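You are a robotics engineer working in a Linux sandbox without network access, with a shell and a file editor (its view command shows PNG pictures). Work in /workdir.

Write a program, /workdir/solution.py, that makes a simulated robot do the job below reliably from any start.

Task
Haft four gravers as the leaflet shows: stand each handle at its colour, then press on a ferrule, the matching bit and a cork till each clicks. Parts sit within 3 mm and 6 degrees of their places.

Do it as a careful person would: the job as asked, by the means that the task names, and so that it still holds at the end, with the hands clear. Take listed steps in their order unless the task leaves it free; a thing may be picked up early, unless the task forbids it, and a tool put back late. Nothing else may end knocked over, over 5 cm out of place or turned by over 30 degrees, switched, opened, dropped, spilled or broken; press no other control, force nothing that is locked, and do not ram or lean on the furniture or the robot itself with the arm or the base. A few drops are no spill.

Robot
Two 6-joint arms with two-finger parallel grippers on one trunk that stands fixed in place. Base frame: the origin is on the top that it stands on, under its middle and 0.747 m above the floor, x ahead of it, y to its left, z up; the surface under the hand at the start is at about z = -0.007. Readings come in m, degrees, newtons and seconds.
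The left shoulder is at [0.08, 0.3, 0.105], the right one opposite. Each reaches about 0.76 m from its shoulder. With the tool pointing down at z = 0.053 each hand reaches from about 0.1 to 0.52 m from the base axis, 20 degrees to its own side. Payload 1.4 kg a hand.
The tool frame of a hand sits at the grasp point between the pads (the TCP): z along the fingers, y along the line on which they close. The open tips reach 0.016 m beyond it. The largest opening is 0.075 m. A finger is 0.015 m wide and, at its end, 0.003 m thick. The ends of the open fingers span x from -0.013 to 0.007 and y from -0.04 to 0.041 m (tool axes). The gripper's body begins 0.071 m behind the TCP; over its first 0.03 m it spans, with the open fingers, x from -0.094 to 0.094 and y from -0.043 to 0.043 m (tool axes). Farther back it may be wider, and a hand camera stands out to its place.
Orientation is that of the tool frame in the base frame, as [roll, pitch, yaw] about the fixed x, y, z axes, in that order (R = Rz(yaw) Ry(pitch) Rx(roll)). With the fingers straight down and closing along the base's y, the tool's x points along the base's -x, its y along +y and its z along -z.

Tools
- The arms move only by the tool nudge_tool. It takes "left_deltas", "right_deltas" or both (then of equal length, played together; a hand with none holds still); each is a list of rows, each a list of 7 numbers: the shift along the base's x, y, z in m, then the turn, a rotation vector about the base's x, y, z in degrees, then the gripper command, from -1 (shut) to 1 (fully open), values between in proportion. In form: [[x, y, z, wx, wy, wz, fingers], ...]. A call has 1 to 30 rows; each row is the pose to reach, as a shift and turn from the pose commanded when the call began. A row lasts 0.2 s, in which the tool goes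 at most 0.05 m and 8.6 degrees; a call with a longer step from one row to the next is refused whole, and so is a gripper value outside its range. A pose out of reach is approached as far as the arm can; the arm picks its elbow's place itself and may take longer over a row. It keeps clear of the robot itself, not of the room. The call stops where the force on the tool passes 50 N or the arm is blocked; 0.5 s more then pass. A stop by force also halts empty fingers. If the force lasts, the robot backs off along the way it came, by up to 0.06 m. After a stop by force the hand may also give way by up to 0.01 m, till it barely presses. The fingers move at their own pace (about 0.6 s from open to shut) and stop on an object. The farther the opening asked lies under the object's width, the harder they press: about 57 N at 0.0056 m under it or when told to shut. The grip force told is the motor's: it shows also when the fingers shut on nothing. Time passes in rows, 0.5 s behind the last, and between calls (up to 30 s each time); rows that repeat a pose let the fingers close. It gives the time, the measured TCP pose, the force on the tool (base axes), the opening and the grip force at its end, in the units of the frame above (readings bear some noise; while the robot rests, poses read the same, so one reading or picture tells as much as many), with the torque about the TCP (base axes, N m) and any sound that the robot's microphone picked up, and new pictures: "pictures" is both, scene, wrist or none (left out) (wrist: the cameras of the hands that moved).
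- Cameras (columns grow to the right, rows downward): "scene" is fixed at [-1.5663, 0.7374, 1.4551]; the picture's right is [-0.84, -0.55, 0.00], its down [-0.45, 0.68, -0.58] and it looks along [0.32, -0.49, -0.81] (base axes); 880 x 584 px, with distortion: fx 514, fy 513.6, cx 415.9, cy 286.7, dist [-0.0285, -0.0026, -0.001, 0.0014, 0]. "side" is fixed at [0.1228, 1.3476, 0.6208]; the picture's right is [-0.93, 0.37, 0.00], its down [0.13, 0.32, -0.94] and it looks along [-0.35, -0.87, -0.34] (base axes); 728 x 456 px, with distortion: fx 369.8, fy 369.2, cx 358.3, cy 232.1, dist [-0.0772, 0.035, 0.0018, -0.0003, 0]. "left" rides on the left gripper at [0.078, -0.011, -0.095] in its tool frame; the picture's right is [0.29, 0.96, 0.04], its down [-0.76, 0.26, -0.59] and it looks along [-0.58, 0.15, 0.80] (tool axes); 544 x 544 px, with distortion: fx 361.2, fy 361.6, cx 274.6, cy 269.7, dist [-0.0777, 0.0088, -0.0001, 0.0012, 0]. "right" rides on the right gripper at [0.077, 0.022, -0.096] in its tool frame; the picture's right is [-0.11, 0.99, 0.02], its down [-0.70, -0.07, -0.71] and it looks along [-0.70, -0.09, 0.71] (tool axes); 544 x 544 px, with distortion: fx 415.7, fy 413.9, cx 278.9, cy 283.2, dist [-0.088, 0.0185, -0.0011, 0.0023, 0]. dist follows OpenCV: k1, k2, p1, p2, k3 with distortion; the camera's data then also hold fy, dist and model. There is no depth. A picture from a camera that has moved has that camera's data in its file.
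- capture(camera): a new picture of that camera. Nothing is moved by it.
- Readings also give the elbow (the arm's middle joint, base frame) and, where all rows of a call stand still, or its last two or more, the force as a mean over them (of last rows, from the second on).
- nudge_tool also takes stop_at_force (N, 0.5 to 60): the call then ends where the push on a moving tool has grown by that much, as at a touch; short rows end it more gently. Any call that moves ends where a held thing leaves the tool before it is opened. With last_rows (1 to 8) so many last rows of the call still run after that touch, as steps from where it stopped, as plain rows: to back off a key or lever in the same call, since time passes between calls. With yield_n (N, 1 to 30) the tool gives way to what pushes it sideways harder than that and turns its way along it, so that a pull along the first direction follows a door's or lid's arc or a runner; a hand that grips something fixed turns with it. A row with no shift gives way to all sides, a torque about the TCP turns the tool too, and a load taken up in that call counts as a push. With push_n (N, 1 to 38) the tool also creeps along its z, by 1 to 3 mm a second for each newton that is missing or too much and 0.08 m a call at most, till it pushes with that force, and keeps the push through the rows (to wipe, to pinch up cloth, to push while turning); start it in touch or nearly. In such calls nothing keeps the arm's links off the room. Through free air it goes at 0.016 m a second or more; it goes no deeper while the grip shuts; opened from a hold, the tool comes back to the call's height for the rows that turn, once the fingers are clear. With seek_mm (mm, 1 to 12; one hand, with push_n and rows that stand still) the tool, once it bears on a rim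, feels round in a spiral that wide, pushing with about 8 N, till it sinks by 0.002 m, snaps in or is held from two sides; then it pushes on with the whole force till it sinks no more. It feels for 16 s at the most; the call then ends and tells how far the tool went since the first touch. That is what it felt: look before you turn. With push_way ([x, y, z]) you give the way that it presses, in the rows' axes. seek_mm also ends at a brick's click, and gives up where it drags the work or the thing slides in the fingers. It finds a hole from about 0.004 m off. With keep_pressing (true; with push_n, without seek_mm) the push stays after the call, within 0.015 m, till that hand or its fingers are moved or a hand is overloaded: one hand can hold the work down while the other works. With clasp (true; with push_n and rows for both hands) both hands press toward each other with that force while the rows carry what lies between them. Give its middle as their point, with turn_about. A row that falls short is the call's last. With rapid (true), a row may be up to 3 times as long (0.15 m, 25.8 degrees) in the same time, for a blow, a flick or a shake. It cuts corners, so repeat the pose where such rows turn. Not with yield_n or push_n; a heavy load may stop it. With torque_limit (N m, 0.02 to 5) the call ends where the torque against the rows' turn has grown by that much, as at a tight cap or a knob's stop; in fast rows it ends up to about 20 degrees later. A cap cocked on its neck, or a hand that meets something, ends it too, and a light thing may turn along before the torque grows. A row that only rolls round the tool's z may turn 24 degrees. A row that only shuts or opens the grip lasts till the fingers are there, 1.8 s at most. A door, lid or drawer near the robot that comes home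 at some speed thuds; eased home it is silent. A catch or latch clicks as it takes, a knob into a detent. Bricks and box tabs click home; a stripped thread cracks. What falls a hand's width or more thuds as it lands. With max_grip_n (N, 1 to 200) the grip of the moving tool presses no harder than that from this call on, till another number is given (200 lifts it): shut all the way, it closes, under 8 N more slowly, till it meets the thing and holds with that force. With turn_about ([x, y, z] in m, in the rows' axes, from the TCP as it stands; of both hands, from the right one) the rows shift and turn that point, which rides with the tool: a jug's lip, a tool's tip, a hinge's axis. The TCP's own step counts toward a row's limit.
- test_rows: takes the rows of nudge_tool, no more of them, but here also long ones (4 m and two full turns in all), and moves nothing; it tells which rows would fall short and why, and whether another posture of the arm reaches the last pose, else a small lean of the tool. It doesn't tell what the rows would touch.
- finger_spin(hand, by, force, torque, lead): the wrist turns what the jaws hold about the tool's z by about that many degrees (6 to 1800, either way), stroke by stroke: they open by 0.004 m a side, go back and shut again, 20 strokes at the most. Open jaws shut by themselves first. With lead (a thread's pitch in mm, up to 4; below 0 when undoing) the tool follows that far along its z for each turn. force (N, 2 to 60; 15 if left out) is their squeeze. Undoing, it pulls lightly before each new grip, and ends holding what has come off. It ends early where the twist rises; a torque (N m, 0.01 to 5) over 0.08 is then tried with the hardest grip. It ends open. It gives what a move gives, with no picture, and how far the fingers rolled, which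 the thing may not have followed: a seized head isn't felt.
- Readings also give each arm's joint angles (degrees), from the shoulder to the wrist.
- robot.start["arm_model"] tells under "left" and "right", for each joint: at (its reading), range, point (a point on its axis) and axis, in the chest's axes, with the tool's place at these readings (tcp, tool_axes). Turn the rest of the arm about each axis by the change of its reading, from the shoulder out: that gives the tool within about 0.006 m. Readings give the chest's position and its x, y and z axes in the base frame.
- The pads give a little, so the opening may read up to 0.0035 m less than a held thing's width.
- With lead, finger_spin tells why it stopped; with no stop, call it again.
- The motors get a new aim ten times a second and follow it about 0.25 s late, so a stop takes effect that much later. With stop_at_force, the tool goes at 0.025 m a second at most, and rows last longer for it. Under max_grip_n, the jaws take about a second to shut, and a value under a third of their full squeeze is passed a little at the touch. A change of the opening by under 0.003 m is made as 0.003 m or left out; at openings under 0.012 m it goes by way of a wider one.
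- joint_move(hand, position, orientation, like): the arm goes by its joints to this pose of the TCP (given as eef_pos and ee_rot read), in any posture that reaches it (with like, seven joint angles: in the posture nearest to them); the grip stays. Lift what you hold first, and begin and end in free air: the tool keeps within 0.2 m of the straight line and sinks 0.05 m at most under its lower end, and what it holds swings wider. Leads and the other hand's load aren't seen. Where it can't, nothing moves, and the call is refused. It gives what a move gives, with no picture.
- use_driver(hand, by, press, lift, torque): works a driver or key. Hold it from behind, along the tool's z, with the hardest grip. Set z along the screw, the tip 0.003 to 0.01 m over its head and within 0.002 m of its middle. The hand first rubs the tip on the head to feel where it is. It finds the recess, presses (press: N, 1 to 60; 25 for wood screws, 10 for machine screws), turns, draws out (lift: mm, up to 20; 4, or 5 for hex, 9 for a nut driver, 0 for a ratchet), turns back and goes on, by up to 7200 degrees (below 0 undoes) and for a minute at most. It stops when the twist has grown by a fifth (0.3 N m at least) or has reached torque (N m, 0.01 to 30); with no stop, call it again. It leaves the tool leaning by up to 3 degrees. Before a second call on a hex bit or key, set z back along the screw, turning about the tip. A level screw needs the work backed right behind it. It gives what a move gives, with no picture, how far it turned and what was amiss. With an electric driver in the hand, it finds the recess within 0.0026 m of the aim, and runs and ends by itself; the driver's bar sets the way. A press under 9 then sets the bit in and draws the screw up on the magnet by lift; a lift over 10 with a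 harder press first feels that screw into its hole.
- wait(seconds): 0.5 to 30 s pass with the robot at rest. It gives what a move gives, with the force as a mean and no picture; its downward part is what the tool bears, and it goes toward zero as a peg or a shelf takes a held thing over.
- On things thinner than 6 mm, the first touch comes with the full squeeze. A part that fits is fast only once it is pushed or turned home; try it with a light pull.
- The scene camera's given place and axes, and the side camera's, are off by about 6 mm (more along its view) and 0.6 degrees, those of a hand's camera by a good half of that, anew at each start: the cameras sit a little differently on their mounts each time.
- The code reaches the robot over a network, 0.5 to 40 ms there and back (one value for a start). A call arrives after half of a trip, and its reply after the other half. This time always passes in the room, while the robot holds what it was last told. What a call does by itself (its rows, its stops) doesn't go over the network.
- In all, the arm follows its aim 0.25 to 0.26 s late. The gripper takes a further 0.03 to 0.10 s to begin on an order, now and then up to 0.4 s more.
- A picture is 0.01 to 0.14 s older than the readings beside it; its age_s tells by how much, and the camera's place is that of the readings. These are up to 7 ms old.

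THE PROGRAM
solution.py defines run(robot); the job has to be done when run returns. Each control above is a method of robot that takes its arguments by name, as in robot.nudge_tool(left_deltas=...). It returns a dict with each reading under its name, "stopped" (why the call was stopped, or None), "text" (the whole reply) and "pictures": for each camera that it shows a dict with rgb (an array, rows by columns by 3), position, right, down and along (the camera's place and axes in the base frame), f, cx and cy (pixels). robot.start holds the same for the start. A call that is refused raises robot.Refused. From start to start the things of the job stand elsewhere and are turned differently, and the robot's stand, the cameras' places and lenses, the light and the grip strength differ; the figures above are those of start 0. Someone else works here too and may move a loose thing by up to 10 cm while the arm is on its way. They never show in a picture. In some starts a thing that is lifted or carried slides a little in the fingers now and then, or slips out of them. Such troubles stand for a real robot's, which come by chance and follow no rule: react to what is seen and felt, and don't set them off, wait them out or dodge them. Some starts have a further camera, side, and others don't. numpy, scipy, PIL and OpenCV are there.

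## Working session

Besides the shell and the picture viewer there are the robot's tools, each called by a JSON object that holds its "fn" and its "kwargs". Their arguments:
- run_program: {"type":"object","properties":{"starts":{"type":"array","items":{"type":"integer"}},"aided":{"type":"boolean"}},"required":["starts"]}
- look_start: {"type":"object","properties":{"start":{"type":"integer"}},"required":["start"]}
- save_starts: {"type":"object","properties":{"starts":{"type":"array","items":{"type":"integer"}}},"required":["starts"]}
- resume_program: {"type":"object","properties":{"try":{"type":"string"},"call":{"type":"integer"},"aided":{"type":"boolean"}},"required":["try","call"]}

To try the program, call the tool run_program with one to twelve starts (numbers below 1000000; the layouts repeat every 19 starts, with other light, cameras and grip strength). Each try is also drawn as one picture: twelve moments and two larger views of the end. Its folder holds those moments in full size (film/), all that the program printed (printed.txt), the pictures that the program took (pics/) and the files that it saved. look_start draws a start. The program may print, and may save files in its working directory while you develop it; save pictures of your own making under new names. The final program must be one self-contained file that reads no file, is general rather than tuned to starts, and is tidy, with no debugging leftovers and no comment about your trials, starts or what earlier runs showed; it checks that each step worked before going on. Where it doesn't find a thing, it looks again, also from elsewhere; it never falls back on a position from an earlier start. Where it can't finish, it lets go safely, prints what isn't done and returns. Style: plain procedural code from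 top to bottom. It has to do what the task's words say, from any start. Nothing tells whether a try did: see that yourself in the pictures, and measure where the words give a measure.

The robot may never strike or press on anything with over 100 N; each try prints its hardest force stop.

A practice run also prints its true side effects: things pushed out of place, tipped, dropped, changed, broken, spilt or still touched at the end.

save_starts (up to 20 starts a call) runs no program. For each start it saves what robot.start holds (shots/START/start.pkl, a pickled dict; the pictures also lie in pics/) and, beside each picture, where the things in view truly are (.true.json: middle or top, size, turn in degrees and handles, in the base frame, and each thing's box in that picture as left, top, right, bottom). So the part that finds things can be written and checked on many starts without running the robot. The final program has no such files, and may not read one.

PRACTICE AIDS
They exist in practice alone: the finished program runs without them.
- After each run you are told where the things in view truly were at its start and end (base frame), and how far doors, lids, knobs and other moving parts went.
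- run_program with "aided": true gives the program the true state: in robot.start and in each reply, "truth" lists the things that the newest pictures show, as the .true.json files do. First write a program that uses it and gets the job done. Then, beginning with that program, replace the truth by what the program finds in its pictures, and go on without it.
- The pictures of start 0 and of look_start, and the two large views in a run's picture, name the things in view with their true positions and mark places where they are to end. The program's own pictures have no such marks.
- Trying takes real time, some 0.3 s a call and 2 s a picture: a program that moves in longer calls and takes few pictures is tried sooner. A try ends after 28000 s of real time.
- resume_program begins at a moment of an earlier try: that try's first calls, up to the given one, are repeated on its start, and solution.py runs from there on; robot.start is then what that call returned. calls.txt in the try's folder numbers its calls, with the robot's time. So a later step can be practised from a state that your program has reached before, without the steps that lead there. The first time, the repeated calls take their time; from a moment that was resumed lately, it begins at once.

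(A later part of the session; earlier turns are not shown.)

```bash
cd /workdir && wc -l src/*.py && cat src/p1_geom.py
```

```text
  343 src/p1_geom.py
  264 src/p2_vision.py
   99 src/p3_model.py
  237 src/p4_find.py
  176 src/p5_motion.py
  314 src/p6_plan.py
  348 src/p7_task.py
 1781 total
"""Haft four gravers: handles into the holder, then ferrules, bits and corks onto them.

Every picture of a hand camera is located against the edges of the parts board. These
fixes train a model of each arm's error, and the parts are measured by fitting their
turned profiles to the pictures. Lengths are in metres and angles in radians, but the
shape tables are in millimetres; the parts' common size factor is measured at the start.
"""
import cv2
import numpy as np
from scipy.optimize import linear_sum_assignment
from scipy.sparse.csgraph import dijkstra
from scipy.spatial.transform import Rotation

MM = 0.001
DEG = np.pi / 180
UP = np.array([0.0, 0.0, 1.0])
SIDE = {"left": 1, "right": -1}
OTHER = {"left": "right", "right": "left"}
COLOURS = ("red", "blue", "green", "yellow")

# The arm: joints are base, shoulder, elbow, wrist pitch, wrist yaw and roll.
ARM_FOOT = np.array([0.06, 0.3, 0.105])
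SHOULDER_OUT, UPPER_ARM, FOREARM, FOREARM_RISE, WRIST_LINK = 0.02, 0.264, 0.245, 0.06, 0.074
WRIST_TO_TCP = np.array([0.044, 0.0, 0.1663])
JOINT_LOW = np.array([-100, -80, 32, -86, 4, -116]) * DEG
JOINT_HIGH = np.array([110, 110, 173, 87.5, 176, 116]) * DEG
JOINT_LAG = np.array([0.17, 0.68, 0.55, 0.62, 0.48, 0.3]) * DEG
JOINT_STEP = np.array([0.08, 0.12, 0.18, 0.06, 0.06, 0.2]) * DEG
JOINT_STIFFNESS = np.array([80, 80, 80, 10, 10, 10])
ARM_MASSES = np.array([0.95, 0.45, 0.75, 0.6])
ERROR_SPREAD = np.array([[2, 2, 2, 7, 12, 4], [4, 4, 4, 20, 20, 20], [15, 15, 15, 35, 35, 35],
                         [4, 4, 4, 10, 10, 10], [0.1, 2, 2, 3, 3, 3], [3, 1, 1, 1, 2, 2]]) / 1000
JOINT_LEVER = np.array([0.4, 0.4, 0.35, 0.27, 0.2, 0.12])
PARKED = np.array([-20, -12, 106, 76, 90, 0]) * DEG
SURVEY = np.array([[12, 0, 94, 84, 108, -78], [38, 0, 94, 84, 110, -55], [62, 16, 78, 84, 110, -35],
                   [55, 12, 81, 82, 93, 35], [38, -15, 108, 86, 90, 8], [11, -15, 107, 68, 61, -53]]) * DEG
FULL_OPENING, SPARE_OPENINGS = 0.075, (12 * MM, 6 * MM)
TRAVEL_ROOM, HEADROOM = 25 * MM, 0.58
REGRIP_COST, MOST_SETBACKS, SEARCH_VIEWS = 4, 36, 8
GAP = 6 * MM
# Where to aim a part that has not gone in, along and across the camera's view.
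AIM_OFFSETS = np.array([[0, 0], [0, 0], [0.7, 0], [-0.7, 0], [0, 0.5], [0, -0.5]]) * MM

# A finger, by tool z: its thickness and the x of its slanted edge. Its straight edge is at FINGER_FRONT.
FINGER_Z = np.array([-57, -50, -39, -11, 16]) * MM
FINGER_THICK = np.array([32, 28, 19.5, 7.6, 2.6]) * MM
FINGER_BACK = np.array([-98, -98, -57, -29.5, -5]) * MM
FINGER_FRONT = 7 * MM
FINGER_TIP = np.array([1, 0, 16]) * MM
# Points of the pads at which a part's axis may cross them.
PAD_POINTS = np.array([[0.5, 0, 11], [0.5, 0, 12.8], [4, 0, 13.3], [-2, 0, 13.3]]) * MM
# Its outline as the hand's camera sees it: x, distance outward from the pad, z.
FINGER_OUTLINE = np.array([[6.7, 19.7, -40], [6.8, 7.6, -11.2], [7, 2.6, 15.95], [6.05, 0.05, 16.15],
                           [-5.9, -0.3, 14.8], [-50, 2.15, -34.4]])

# The board's frame has its origin on the felt's middle, x away from the robot and y to its left.
BOARD_HALF, FELT_HALF, BOARD_THICK, RIM_DROP = (111.0, 241.5), (105.4, 235.9), 11.7, 0.64
HOLDER_X, HOLDER_HALF_Y, HOLDER_TOP = (-29.3, 28.8), 108.2, 25.05
SOCKET_X, SOCKET_PITCH, SOCKET_RADIUS = 4.7, 53.2, 15.35
HOLDER_GREY = np.array([130.0, 133.0, 138.0])
TAB_X, TAB_HALF_Y = -15.45, 14.6
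RACK_HALF_X, RACK_Y, RACK_TOP = 96.7, (-206.9, -179.85), 20.25
LEAFLET_HALF, LEAFLET_LENGTH, LEAFLET_SLOPE, LEAFLET_LIFT = 0.2104, 0.297, 60 * DEG, 0.0055

# Turned parts, foot at z = 0. "wall" is the outer profile (z, r), "rims" the circles that show as
# edges, "band" the coloured stretch, "bore" the hole's mouth (z, r) and "hull" the cylinders round
# the part (z, z, r). Its foot meets the graver at "mouth" over the felt and is home at "seat";
# "press" is the most force it gets, and "grips" are the heights at which it may be held.
SHAPES = {
    "handle": dict(wall=[(0, 14.2), (1, 14.8), (18, 14.8), (31.5, 14.8), (36, 14.3), (41, 12.9), (46, 10.8),
                         (50, 9.3), (53, 9.4), (56, 10.1), (56.1, 7.1), (66.8, 7.1), (67.5, 6.6)],
                   rims=[(0.7, 14.7), (56, 10.1), (56.1, 7.1), (67.1, 7.0)], band=(18, 31.5), bore=(66.5, 3.2),
                   hull=[(0, 40, 14.8), (40, 56.1, 11), (56.1, 67.5, 7.1)], mouth=HOLDER_TOP, seat=8.1, press=0,
                   grips=(29, 16, 63.5)),
    "ferrule": dict(wall=[(0, 9.3), (11, 9.3)], rims=[(0, 9.3), (11, 9.3), (11, 7.8)], band=None, bore=None,
                    hull=[(0, 11, 9.3)], mouth=75.6, seat=64.2, press=42, grips=(5.5, 7.5, 9)),
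    "bit": dict(wall=[(0, 2.7), (18, 2.7), (18.1, 5.7), (25.5, 5.7), (38.5, 5.7), (41, 5.7), (51, 4.4), (74.7, 4.2),
                      (74.8, 2.5), (85, 2.5), (92.8, 0.4)],
                rims=[(0, 2.6), (18.1, 5.7), (74.7, 4.2), (92.8, 0.4)], band=(25.5, 38.5), bore=None,
                hull=[(0, 18, 2.7), (18, 47, 5.7), (47, 92.8, 4.3)], mouth=75.6, seat=57.6, press=36,
                grips=(58, 67, 30)),
    "cork": dict(wall=[(0, 8.15), (23.2, 8.15)], rims=[(0, 8.1), (23.2, 8.1)], band=None, bore=None,
                 hull=[(0, 23.2, 8.15)], mouth=150.4, seat=132.3, press=28, grips=(12, 17, 7)),
}
# How the logarithms of red, green and blue change on leaving each colour.
LEAVING = {"red": (-2, 1.5, 0.5), "blue": (2, 0, -2), "green": (1.5, -3, 1.5), "yellow": (-1, -1.5, 2.5),
           None: (0, 0, 0)}
# Hues as log(red / green) and log(blue / green), and how far each may stray.
HUES = {"red": (1.0, -0.05, 0.25, 0.25), "blue": (-0.4, 0.57, 0.25, 0.25), "green": (-0.72, -0.82, 0.2, 0.25),
        "yellow": (0.2, -1.4, 0.18, 0.42), "ferrule": (-0.05, -0.8, 0.2, 0.24), "cork": (0.2, -0.3, 0.12, 0.15),
        "felt": (-0.45, -0.18, 0.22, 0.25), "grey": (0, 0.03, 0.09, 0.11)}
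SURE_SHARE, LEAST_SHARE = 0.7, 0.56
CELL = 2.5 * MM
TABLE = np.stack(np.meshgrid(np.arange(0.02, 0.64, CELL), np.arange(-0.52, 0.52, CELL), [0.0], indexing="ij"), -1)[:, :, 0]

job = {}


# ---------------------------------------------------------------- geometry

def unit(v):
    return v / (np.linalg.norm(v, axis=-1, keepdims=True) + 1e-12)


def turn(rotvec):
    return Rotation.from_rotvec(rotvec).as_matrix()


def frame(position, axes=np.eye(3)):
    position = np.asarray(position, float)
    pose = np.zeros(np.broadcast_shapes(position.shape[:-1], axes.shape[:-2]) + (4, 4))
    pose[..., :3, :3], pose[..., :3, 3], pose[..., 3, 3] = axes, position, 1
    return pose


def carry(pose, points):
    """Points (or one point) of the frame `pose` (or of a stack of frames) in the outer frame."""
    points = np.asarray(points, float)
    if points.ndim == 1:
        return pose[..., :3, :3] @ points + pose[..., :3, 3]
    return points @ np.swapaxes(pose[..., :3, :3], -1, -2) + pose[..., None, :3, 3]


def shifted(pose, shift):
    return frame(pose[..., :3, 3] + shift, pose[..., :3, :3])


def nudged(pose, twist):
    """The pose shifted by twist[:3] and turned about its own origin by twist[3:]."""
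    return frame(pose[..., :3, 3] + twist[..., :3], turn(twist[..., 3:]) @ pose[..., :3, :3])


def twist_between(start, end):
    return np.r_[end[:3, 3] - start[:3, 3], Rotation.from_matrix(end[:3, :3] @ start[:3, :3].T).as_rotvec()]


def is_near(pose, other, shift, angle):
    twist = twist_between(pose, other)
    return np.linalg.norm(twist[:3]) < shift and np.linalg.norm(twist[3:]) < angle


def spread(shift, angle):
    """Covariance of a twist from the deviations of its shift and its turn."""
    return np.diag(np.r_[np.ones(3) * shift, np.ones(3) * angle] ** 2)


def level_spread(shift, angle):
    return spread([shift, shift, 1e-5], [1e-4, 1e-4, angle])


def turned_spread(covariance, axes):
    both = np.kron(np.eye(2), axes)
    return both @ covariance @ both.T


def axes_along(axis):
    """Some frame whose z is `axis`."""
    z = unit(np.asarray(axis, float))
    y = unit(np.cross(z, [1, 0, 0]) if abs(z[2]) > 0.7 else np.cross(UP, z))
    return np.c_[np.cross(y, z), y, z]


def tool_axes(heading, tilt):
    """Fingers closing level and leaning by `tilt` from straight down toward `heading`; the camera trails."""
    heading, tilt = np.broadcast_arrays(heading, tilt)
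    angles = np.stack([np.zeros(heading.shape), -tilt, heading], -1)
    return Rotation.from_euler("xyz", angles).as_matrix() * [-1, 1, -1]


def combinations(*values):
    return [grid.ravel() for grid in np.meshgrid(*values, indexing="ij")]


# ---------------------------------------------------------------- the arm's kinematics

def arm_chain(hand, joints):
    """The tool's pose, and a point and the direction of each joint's axis."""
    side = SIDE[hand]
    base, shoulder, elbow, pitch, yaw, roll = np.moveaxis(np.asarray(joints)[..., None], -2, 0)
    out = np.cos(base) * [1, 0, 0] - np.sin(base) * [0, side, 0]
    across = np.cross(UP, out)
    fore = shoulder + elbow - np.pi / 2
    link = np.cos(fore + pitch) * out - np.sin(fore + pitch) * UP
    hinge = np.sin(fore + pitch) * out + np.cos(fore + pitch) * UP
    foot = ARM_FOOT * [1, side, 1] + 0 * out
    p1 = foot + SHOULDER_OUT * out
    p2 = p1 + UPPER_ARM * (np.sin(shoulder) * out + np.cos(shoulder) * UP)
    p3 = (p2 + FOREARM * (np.cos(fore) * out - np.sin(fore) * UP)
          + FOREARM_RISE * (np.sin(fore) * out + np.cos(fore) * UP))
    wrist = p3 + WRIST_LINK * link
    z = np.sin(yaw) * link - side * np.cos(yaw) * across
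    x = -np.cos(roll) * hinge + side * np.sin(roll) * np.cross(z, hinge)
    axes = np.stack([x, np.cross(z, x), z], -1)
    points = np.stack([foot, p1, p2, p3, wrist, wrist], -2)
    directions = np.stack([-side * UP + 0 * out, across, across, across, side * hinge, -side * z], -2)
    return frame(wrist + axes @ WRIST_TO_TCP, axes), points, directions


def solve_joints(hand, pose):
    """Joint angles at which the arm reads `pose`; the elbow's is out of range where that is too far."""
    side = SIDE[hand]
    x, z = pose[..., :3, 0], pose[..., :3, 2]
    wrist = pose[..., :3, 3] - pose[..., :3, :3] @ WRIST_TO_TCP - ARM_FOOT * [1, side, 1]
    out = unit(wrist * [1, 1, 0])
    across = np.cross(UP, out)
    dip = np.arctan2(-z[..., 2], (z * out).sum(-1))
    yaw = np.arccos(np.clip(-side * (z * across).sum(-1), -1, 1))
    hinge = np.sin(dip)[..., None] * out + np.cos(dip)[..., None] * UP
    roll = np.arctan2(side * (x * np.cross(z, hinge)).sum(-1), -(x * hinge).sum(-1))
    reach = (wrist * out).sum(-1) - SHOULDER_OUT - WRIST_LINK * np.cos(dip)
    height = wrist[..., 2] + WRIST_LINK * np.sin(dip)
    fore = np.hypot(FOREARM, FOREARM_RISE)
    cosine = (reach ** 2 + height ** 2 - UPPER_ARM ** 2 - fore ** 2) / (2 * UPPER_ARM * fore)
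    bend = np.arccos(np.clip(cosine, -1, 1))
    shoulder = np.arctan2(reach, height) - np.arctan2(fore * np.sin(bend), UPPER_ARM + fore * np.cos(bend))
    elbow = bend + np.arctan2(FOREARM_RISE, FOREARM)
    base = -side * np.arctan2(out[..., 1], out[..., 0])
    return np.stack([base, shoulder, elbow, dip - shoulder - elbow + np.pi / 2, yaw, roll], -1)


def joint_room(joints):
    return np.minimum(joints - JOINT_LOW, JOINT_HIGH - joints).min(-1)


def jacobian(hand, joints, point):
    """How `point`, riding with the tool, shifts and turns with each joint."""
    _, points, directions = arm_chain(hand, joints)
    return np.swapaxes(np.concatenate([np.cross(directions, point[..., None, :] - points), directions], -1), -1, -2)


# ---------------------------------------------------------------- the things on the table
# A solid is a box (pose, half sizes) widened in its x and y by a radius, so a cylinder is one too.

def length_of(kind):
    return SHAPES[kind]["wall"][-1][0] * job["mm"]


def radius_of(kind):
    return max(r for _, r in SHAPES[kind]["wall"]) * job["mm"]


def point_on(kind, pose, height):
    """The point of a part's axis `height` mm over its foot. A part's frame lies in its middle."""
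    return pose[..., :3, 3] + pose[..., :3, 2] * (height * job["mm"] - length_of(kind) / 2)


def socket_y(index):
    return SOCKET_PITCH * (1.5 - index)


def seat_pose(kind, index):
    foot = carry(job["holder"], np.array([SOCKET_X, socket_y(index), SHAPES[kind]["seat"]]) * job["mm"])
    return frame(foot + length_of(kind) / 2 * UP)


def table_height():
    return job["board"][2, 3] - BOARD_THICK * job["mm"]


def box_solid(pose, spans, scale=1.0):
    low, high = np.array(spans).T * scale
    return pose @ frame((low + high) / 2), (high - low) / 2 - [MM, MM, 0], MM


def fixed_solids():
    both, mm = np.array([-1, 1]), job["mm"]
    solids = [box_solid(np.eye(4), [2 * both, 2 * both, (-1, table_height())]),
              box_solid(job["board"], [both * BOARD_HALF[0], both * BOARD_HALF[1], (-50, 0)], mm),
              box_solid(job["board"], [both * RACK_HALF_X, RACK_Y, (-50, RACK_TOP)], mm),
              box_solid(job["holder"], [HOLDER_X, both * HOLDER_HALF_Y, (-50, HOLDER_TOP)], mm),
              box_solid(job["leaflet"], [(-0.01, LEAFLET_LENGTH), both * LEAFLET_HALF, (-0.17, 0.002)]),
              (np.eye(4), 0.8 * UP, 0.05)]
    for side in both:
        foot = frame(ARM_FOOT * [1, side, 0])
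        solids += [(foot, 0.14 * UP, 0.05), box_solid(foot, [0.04 * both, 0.1 * both, 0.012 * both])]
    return solids


def part_solids(kind, pose):
    return [(frame(point_on(kind, pose, (low + high) / 2), pose[:3, :3]), (high - low) / 2 * job["mm"] * UP, radius * job["mm"])
            for low, high, radius in SHAPES[kind]["hull"]]


def other_solids(*left_out):
    """The parts whose place is known, but for those left out."""
    return [solid for part in job["parts"] if part["pose"] is not None and not any(part is other for other in left_out)
            for solid in part_solids(part["kind"], part["pose"])]


def distances(solids, points, limit):
    """From each point to the nearest solid, up to `limit`; negative inside."""
    flat = points.reshape(-1, 3)
    nearest = np.full(len(flat), float(limit))
    low, high = flat.min(0, initial=9) - limit, flat.max(0, initial=-9) + limit
    y, z = flat.T[1:].copy()
    for pose, half, radius in solids:
        middle, extent = pose[:3, 3], np.abs(pose[:3, :3]) @ (half + [radius, radius, 0])
        if (middle + extent > low).all() and (middle - extent < high).all():
            near = np.flatnonzero((z < middle[2] + extent[2] + limit) & (np.abs(y - middle[1]) < extent[1] + limit))
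            beyond = np.abs((flat[near] - middle) @ pose[:3, :3]) - half
            side = np.hypot(*np.maximum(beyond[:, :2], 0).T) - radius
            away = np.hypot(np.maximum(side, 0), np.maximum(beyond[:, 2], 0)) + np.minimum(np.maximum(side, beyond[:, 2]), 0)
            nearest[near] = np.minimum(nearest[near], away)
    return nearest.reshape(points.shape[:-1])


def hidden_by(solids, eyes, points, margin=0.0, farthest=0.99):
    """Which lines of sight meet a solid before the `farthest` share of the way to their point."""
    rays = (points - eyes).reshape(-1, 3)
    starts, ways = np.broadcast_to(eyes, (points - eyes).shape).reshape(-1, 3), unit(rays)
    hidden = np.zeros(len(rays), bool)
    for pose, half, radius in solids:
        size, apart = half + [radius, radius, 0] + margin, starts - pose[:3, 3]
        near = np.flatnonzero(np.einsum("ij,ij->i", apart, apart) - np.einsum("ij,ij->i", apart, ways) ** 2 < size @ size)
        if len(near):
            start, ray = apart[near] @ pose[:3, :3], rays[near] @ pose[:3, :3] + 1e-12
            enter = ((-np.sign(ray) * size - start) / ray).max(1, initial=0)
            leave = ((np.sign(ray) * size - start) / ray).min(1, initial=farthest)
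            closest = np.clip(-(start * ray)[:, :2].sum(1) / (ray[:, :2] ** 2).sum(1), enter, leave)
            off_axis = np.linalg.norm((start + closest[:, None] * ray)[:, :2], axis=1)
            hidden[near] |= (enter < leave) & (off_axis < size[0] + half[1])
    return hidden.reshape((points - eyes).shape[:-1])


def ground_height(points, solids):
    """The top of the highest of these level boxes at each point."""
    return np.max([np.where((np.abs((points - pose[:3, 3]) @ pose[:3, :2]) < half[:2] + radius).all(-1), pose[2, 3] + half[2], -1)
                   for pose, half, radius in solids], 0)


def wall_points(kind):
    heights, radii = np.array(SHAPES[kind]["wall"], float).T
    rings = [circle_edges(z * UP, np.interp(z, heights, radii), 12)[:, :3] for z in np.linspace(0, heights[-1], 9)]
    return np.vstack(rings) * job["mm"] - length_of(kind) / 2 * UP


def can_rest(part, pose):
    """Whether the part would be borne on both sides of its middle, and sink into nothing."""
    points = carry(pose, wall_points(part["kind"]))
    gaps = distances(fixed_solids() + other_solids(part), points, 5 * MM)
    along = (points[gaps < 3 * MM] - pose[:3, 3]) @ unit(pose[:3, 2] * [1, 1, 0])
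    in_a_hole = SHAPES[part["kind"]]["band"] and pose[2, 2] > 0.9
    return in_a_hole or (gaps.min() > -3 * MM and along.min(initial=1) < 2 * MM and along.max(initial=-1) > -2 * MM)
```

```bash
cd /workdir && cat src/p7_task.py
```

```text
# ---------------------------------------------------------------- looking

def is_fitted(part):
    return any(part is other for stack in job["stacks"] for other in stack)


def loose_parts():
    return [part for part in job["parts"] if part["pose"] is not None and not is_fitted(part)]


def missing_parts():
    return [part for part in job["parts"] if part["pose"] is None]


def something_moved():
    return not job["holder_known"] or any(not part["sought"] for part in missing_parts())


def is_gone(fit):
    return fit["sought"] > 45 and fit["share"] < 0.25


def look(hand):
    """Take a picture. It corrects the arm's errors, the holder's place and the hold, and shows which parts are gone."""
    arm, view = job[hand], photograph(hand)
    if arm["held"]:
        arm["held"]["pose"] = tool_pose(hand) @ arm["hold"]
    locate(view, fixed_solids()[3:] + other_solids())
    watched = loose_parts()
    if job["holder_known"]:
        doubt_anew(0, level_spread(MM, 0.6 * DEG))
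        fit = fix_on(view, "holder", holder_edges(job["holder"]), other_solids(), 30)
        job["holder_known"] = fit["sought"] < 100 or fit["share"] > 0.4
        watched += [stack[-1] for stack in job["stacks"] if stack and fit["share"] > LEAST_SHARE]
    view["tool"] = view["camera"] @ np.linalg.inv(arm["mount"])
    for part in watched:
        if part is arm["held"]:
            measure_hold(hand, view)
        elif is_gone(fit_part(part, part["pose"], spread(2 * MM, 2 * DEG), [view])):
            lose(part)
    return view


def centred(hold):
    """The nearest hold that lies squarely between the pads."""
    axis = hold[:3, 2]
    square = unit(axis * ([0, 1, 0] if abs(axis[1]) > 0.7 else [1, 0, 1]))
    return frame(hold[:3, 3] * [1, 0, 1], turn(np.cross(axis, square)) @ hold[:3, :3])


def measure_hold(hand, view):
    """Refine the hold by the view. The part may also have slid or swung between the pads."""
    part, hold, tool = job[hand]["held"], centred(job[hand]["hold"]), view["tool"]
    narrow, wide = (turned_spread(spread([shift, 0.2 * MM, shift], np.array([0.6, angle, 0.6]) * DEG), tool[:3, :3])
                    for shift, angle in ((0.5 * MM, 1.2), (4 * MM, 10)))
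    best = fit_part(part, tool @ hold, narrow, [view])
    for swing in np.array([0, 20, -20, 40, -40]) * DEG:
        if swing == 0 or best["share"] < 0.45:
            guess = tool @ twist_frame(swing * np.eye(6)[4], PAD_POINTS[0]) @ hold
            fit = fit_part(part, fit_part(part, guess, wide, [view])["pose"], narrow, [view])
            if fit["share"] > max(0.45, best["share"] + 0.15) and fit["found"] > best["found"] + 4:
                best = fit
    part["pose"] = best["pose"]
    if part["kind"] == "cork":
        orient_cork(part, [view])
    job[hand]["hold"] = np.linalg.inv(tool) @ part["pose"]


def as_read(view):
    """Turns places that the view shows into places as the arm's readings have them."""
    return true_tool(view["hand"], view["joints"], view["way"]) @ np.linalg.inv(view["tool"])


def viewpoints(hand, points, weights):
    """Joint readings in free air from which the camera looks down on the points, and how well it shows each."""
    random, count, mount = job["random"], 5000, job[hand]["mount"]
    axes = turn(random.normal(0, [0.4, 0.4, 0], (count, 3))) @ turn(random.uniform(-np.pi, np.pi, (count, 1)) * UP) * [1, -1, -1]
    targets = random.normal(random.choice(points, count, p=weights / weights.sum()), [0.05, 0.05, 0])
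    tools = frame(targets - random.uniform(0.25, 0.38, (count, 1)) * axes[..., 2], axes) @ np.linalg.inv(mount)
    tools = tools[(joint_room(joints_for(hand, tools)) > 3 * DEG) & (tools[:, 2, 3] > table_height() + 0.15)][:80]
    for tool in tools[clearance(hand, tools, obstacles(hand)) >= TRAVEL_ROOM] if len(tools) else []:
        view = dict(job[hand]["view"], camera=tool @ mount)
        eye = view["camera"][:3, 3]
        shown = in_picture(view, project(view, points), 30) & ~behind_fingers(view, points, 5 * MM)
        shown &= ~hidden_by(fixed_solids()[2:] + other_solids(), eye, points)
        yield hand, joints_for(hand, tool), eye, shown * np.minimum(1, 0.28 / np.linalg.norm(points - eye, axis=1)) ** 2


def find_on_gravers(views):
    """Look for the missing parts where they belong: one that slips may fall into place."""
    for part in missing_parts():
        for index, stack in enumerate(job["stacks"]):
            seat = seat_pose(part["kind"], index)
            if part["pose"] is None and len(stack) == level_of(part["kind"]):
                fit = fit_part(part, seat, spread([MM, MM, 3 * MM], 2 * DEG), nearest_views(views, seat[:3, 3], 5))
                if fit["found"] > 90 and fit["share"] > LEAST_SHARE:
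                    part["pose"] = fit["pose"]
                    if part["home"] == index:
                        stack.append(part)


def search(views=()):
    """Look from one place after another till the holder and the missing parts are found. Tells whether they are."""
    views, points = list(views), over_ground(TABLE[::8, ::8].reshape(-1, 3), 10 * MM)
    points = points[distances(fixed_solids()[4:], points, MM) > 0]
    seen = np.zeros(len(points))
    for _ in range(SEARCH_VIEWS):
        centres = [(job["board"][:3, 3], 0.3) if part["last"] is None else (part["last"], 0.08) for part in missing_parts()]
        centres += [] if job["holder_known"] else [(job["holder"][:3, 3], 0.12)]
        if not centres:
            break
        weights = 0.4 ** seen * sum(size / (size ** 2 + ((points - centre)[:, :2] ** 2).sum(1)) ** 2 for centre, size in centres)
        eyes = np.array([UP] + [view["camera"][:3, 3] for view in views])
        hands = [hand for hand in SIDE if not job[OTHER[hand]]["held"]]
        choices = [choice for hand in hands for choice in viewpoints(hand, points, weights)]
        if not choices:
            continue
        merits = [shown @ weights * min(np.linalg.norm(eyes - eye, axis=1).min() + 0.05, 0.17) * (0.85 if is_parked(hand) else 1)
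                  for hand, _, eye, shown in choices]
        hand, joints, _, shown = choices[np.argmax(merits)]
        if take_turn(hand) and travel(hand, joints):
            views.append(look(hand))
            seen += shown
            if len(views) > 1 and (job["holder_known"] or find_holder(views)):
                find_parts(views)
                find_on_gravers(views)
    for part in missing_parts():
        part["sought"] = True
    return job["holder_known"] and not missing_parts()


def survey():
    """Look the table over with both hands, and find all that is on it."""
    views = []
    for aside in (0, 12 * DEG):
        for hand in SIDE:
            rise(hand, 0.04)
            for joints in [PARKED, *(SURVEY - aside * np.eye(6)[0]), PARKED]:
                if follow(hand, paced(hand, [job[hand]["joints"], joints], 36 * MM)) and joints is not PARKED:
                    views.append(photograph(hand))
        if calibrate(views):
            find_parts(views)
            search(views)
            return True
    return False


# ---------------------------------------------------------------- picking up and fitting

def descend(hand, tool):
    """Come down exactly onto this pose of the tool."""
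    goal = carry(tool, PAD_POINTS[0])
    if not reach(hand, shifted(tool, GAP * way_out(tool)), 10 * MM, 3 * MM):
        return False
    trim(hand, PAD_POINTS[0], goal, 0.6 * MM)
    return all(carry(tool_pose(hand), PAD_POINTS[0])[2] < goal[2] + MM or lower(hand, PAD_POINTS[0], goal[2]) for _ in range(2))


def pick_up(plan):
    """Grip the part where a close look shows it, and lift it. Tells whether it is in the hand."""
    hand, part = plan["hand"], plan["part"]
    arm, kind, planned = job[hand], part["kind"], part["pose"]
    hold = np.linalg.inv(plan["tool"]) @ planned
    way = way_out(plan["tool"])
    arm["opening"] = plan["opening"]
    if not (take_turn(hand) and travel(hand, joints_for(hand, shifted(plan["tool"], hover_height(kind, hold, plan["tool"]) * way)))):
        return False
    view = look(hand)
    if something_moved():
        return False
    fit = fit_part(part, planned, spread([2.5 * MM, 2.5 * MM, 0.4 * MM], np.array([1, 1, 4]) * DEG), [view])
    if fit["sought"] > 25 and fit["share"] < 0.38:
        lose(part)
        return False
    part["pose"] = fit["pose"]
    if kind == "cork":
        orient_cork(part, [view])
    if not is_near(part["pose"], planned, 3.5 * MM, 12 * DEG):
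        return False
    tool = as_read(view) @ part["pose"] @ np.linalg.inv(hold)
    if descend(hand, tool):
        set_fingers(hand, 0)
        arm["hold"] = np.linalg.inv(tool_pose(hand)) @ as_read(view) @ part["pose"]
        if -4 * MM < arm["width"] - grip_on(kind, hold)[0] < 1.5 * MM:
            arm["held"] = part
            rise(hand, 40 * MM)
            look(hand)
            return arm["held"] is not None
    set_fingers(hand, plan["opening"])
    rise(hand, hover_height(kind, hold, plan["tool"]))
    lose(part)
    return False


def release(hand, opening):
    lift = hover_height(job[hand]["held"]["kind"], job[hand]["hold"], tool_pose(hand))
    part = let_go(hand)
    set_fingers(hand, opening)
    rise(hand, lift)
    return part


def upright(hand, stance, foot):
    """The tool's pose nearest to `stance` at which the held part stands upright with its foot at `foot`."""
    arm = job[hand]
    axes = turn(np.cross(stance[:3, :3] @ arm["hold"][:3, 2], UP)) @ stance[:3, :3]
    return frame(foot - axes @ point_on(arm["held"]["kind"], arm["hold"], 0), axes)


def mouth_for(kind, index):
    return point_on(kind, seat_pose(kind, index), SHAPES[kind]["mouth"] - SHAPES[kind]["seat"])


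def sight_mouth(hand, index):
    """Look where the held part's foot has to meet the graver; None if the part or the graver has shifted much."""
    arm, hold = job[hand], job[hand]["hold"]
    view = look(hand)
    stack = job["stacks"][index]
    if not (arm["held"] and job["holder_known"] and len(stack) == level_of(arm["held"]["kind"])
            and is_near(arm["hold"], hold, 3 * MM, 8 * DEG)):
        return None
    mouth = mouth_for(arm["held"]["kind"], index)
    if stack:
        base = stack[::2][-1]
        doubt = spread([0.8 * MM, 0.8 * MM, 0.15 * MM] if view["located"] else 1.5 * MM, 0.5 * DEG)
        fit = fit_part(base, seat_pose(base["kind"], index), doubt, [view])
        if is_gone(fit):
            job["holder_known"] = False
            return None
        if fit["share"] > 0.4:
            base["pose"] = fit["pose"]
        mouth = carry(base["pose"], length_of(base["kind"]) / 2 * UP)
    return carry(as_read(view), mouth)


def bear_down(hand, foot, mouth, force, sink=0.0):
    """Press the held part's foot on, and steer it back if it leans off the graver's line. Gives its depth."""
    point = carry(tool_pose(hand), foot)
    aside = (point - mouth) * [1, 1, 0]
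    back = 0.7 * max(np.linalg.norm(aside) - (0.8 + 0.15 * force) * MM, 0)
    push(hand, point, force, -back * unit(aside) - sink * UP)
    return mouth[2] - carry(tool_pose(hand), foot)[2]


def press_home(hand, mouth):
    """Lower the held part into the mouth and press, harder step by step. Tells whether it went home."""
    arm, kind, clicks = job[hand], job[hand]["held"]["kind"], job["clicks"]
    shape, foot = SHAPES[kind], point_on(kind, arm["hold"], 0)
    depth, full_depth = 0, (shape["mouth"] - shape["seat"]) * job["mm"]
    trim(hand, foot, mouth, 0.3 * MM)
    lower(hand, foot, mouth[2] - 3.5 * MM)
    for force in (1, 1, 2, 3, *range(6, shape["press"] + 1, 4)):
        depth = bear_down(hand, foot, mouth, force, np.clip(full_depth - depth, 0, 5 * MM if force < 6 else 2 * MM))
        if job["clicks"] > clicks or depth < 2.5 * MM or job["reply"]["stopped"] or not arm["held"]:
            break
    for share in (0.4, 0.1, 0) if force > 3 else (0,):
        depth = bear_down(hand, foot, mouth, share * force)
    return arm["held"] and (job["clicks"] > clicks if shape["press"] else depth > full_depth - 3 * MM)


def fit_to_graver(hand, goal, attempt):
    """Tells whether the held part could be brought home on the goal's graver."""
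    arm, index, stance = job[hand], goal["index"], goal["tool"]
    if (stance @ arm["hold"])[2, 2] < 0:
        arm["hold"] = arm["hold"] * [1, -1, -1, 1]
    if not travel(hand, joints_for(hand, upright(hand, stance, mouth_for(arm["held"]["kind"], index) + 20 * MM * UP))):
        return False
    mouth = sight_mouth(hand, index)
    away = unit((stance @ arm["mount"])[:3, 2] * [1, 1, 0])
    for along, across in AIM_OFFSETS * (1 + 0.5 * attempt):
        if mouth is None or not arm["held"] or not reach(hand, upright(hand, stance, mouth + GAP * UP), 10 * MM, 2 * MM):
            return False
        mouth = sight_mouth(hand, index)
        if mouth is not None and is_near(tool_pose(hand), upright(hand, stance, mouth + GAP * UP), 4.5 * MM, 2.5 * DEG):
            if press_home(hand, mouth + along * away + across * np.cross(UP, away)):
                return True
    return False


def put_down(hand, goal):
    """Set the held part on the felt. It has to be looked for afterwards, since it may roll or tip."""
    arm = job[hand]
    if np.isfinite(goal["cost"]):
        lift = hover_height(arm["held"]["kind"], arm["hold"], goal["tool"]) * way_out(goal["tool"])
        if travel(hand, joints_for(hand, shifted(goal["tool"], lift))) and descend(hand, shifted(goal["tool"], -1.5 * MM * UP)):
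            lose(release(hand, goal["opening"]))


def deliver(hand, may_fit):
    """Fit the held part to a graver and check it there, or else put it down. Tells whether it is fitted."""
    arm = job[hand]
    for attempt in range(5):
        if not job["holder_known"]:
            search()
        if not arm["held"]:
            break
        goal = choose_goal(hand, may_fit and job["holder_known"] and attempt < 3)
        if goal["index"] is None:
            put_down(hand, goal)
        elif fit_to_graver(hand, goal, attempt):
            part = release(hand, goal["opening"])
            part.update(pose=seat_pose(part["kind"], goal["index"]), home=goal["index"])
            job["stacks"][goal["index"]].append(part)
            look(hand)
            return is_fitted(part)
        job["failures"].append(goal["tool"])
        rise(hand, 25 * MM)
    return False


# ---------------------------------------------------------------- the job

def haft_gravers():
    """Fit the parts kind by kind in the leaflet's order, till all are home or too much has gone wrong."""
    setbacks = 0
    while setbacks < MOST_SETBACKS and not all(map(is_fitted, job["parts"])) and not any(job[hand]["held"] for hand in SIDE):
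        kind = next(part["kind"] for part in job["parts"] if not is_fitted(part))
        due = [part for part in loose_parts() if part["kind"] == kind]
        if something_moved() or not due:
            setbacks += 0 if search() else 4
            continue
        plan = plan_ahead(kind) or choose_pick(due)
        if not np.isfinite(plan["cost"]):
            lose(due[0])
            setbacks += 6
        elif not pick_up(plan):
            job["failures"].append(plan["tool"])
            setbacks += 1
        elif not deliver(plan["hand"], plan["part"]["kind"] == kind):
            setbacks += 1


def run(robot):
    begin(robot)
    try:
        if survey():
            haft_gravers()
            for hand in SIDE:
                deliver(hand, False)
                take_turn(OTHER[hand])
        else:
            print("The parts board and the holder were not found.")
    except robot.Refused as refusal:
        print("The robot refused a move:", refusal)
    undone = [name_of(part) for part in job["parts"] if not is_fitted(part)]
    print("Not fitted: " + ", ".join(undone) if undone else "All four gravers are hafted.")
```

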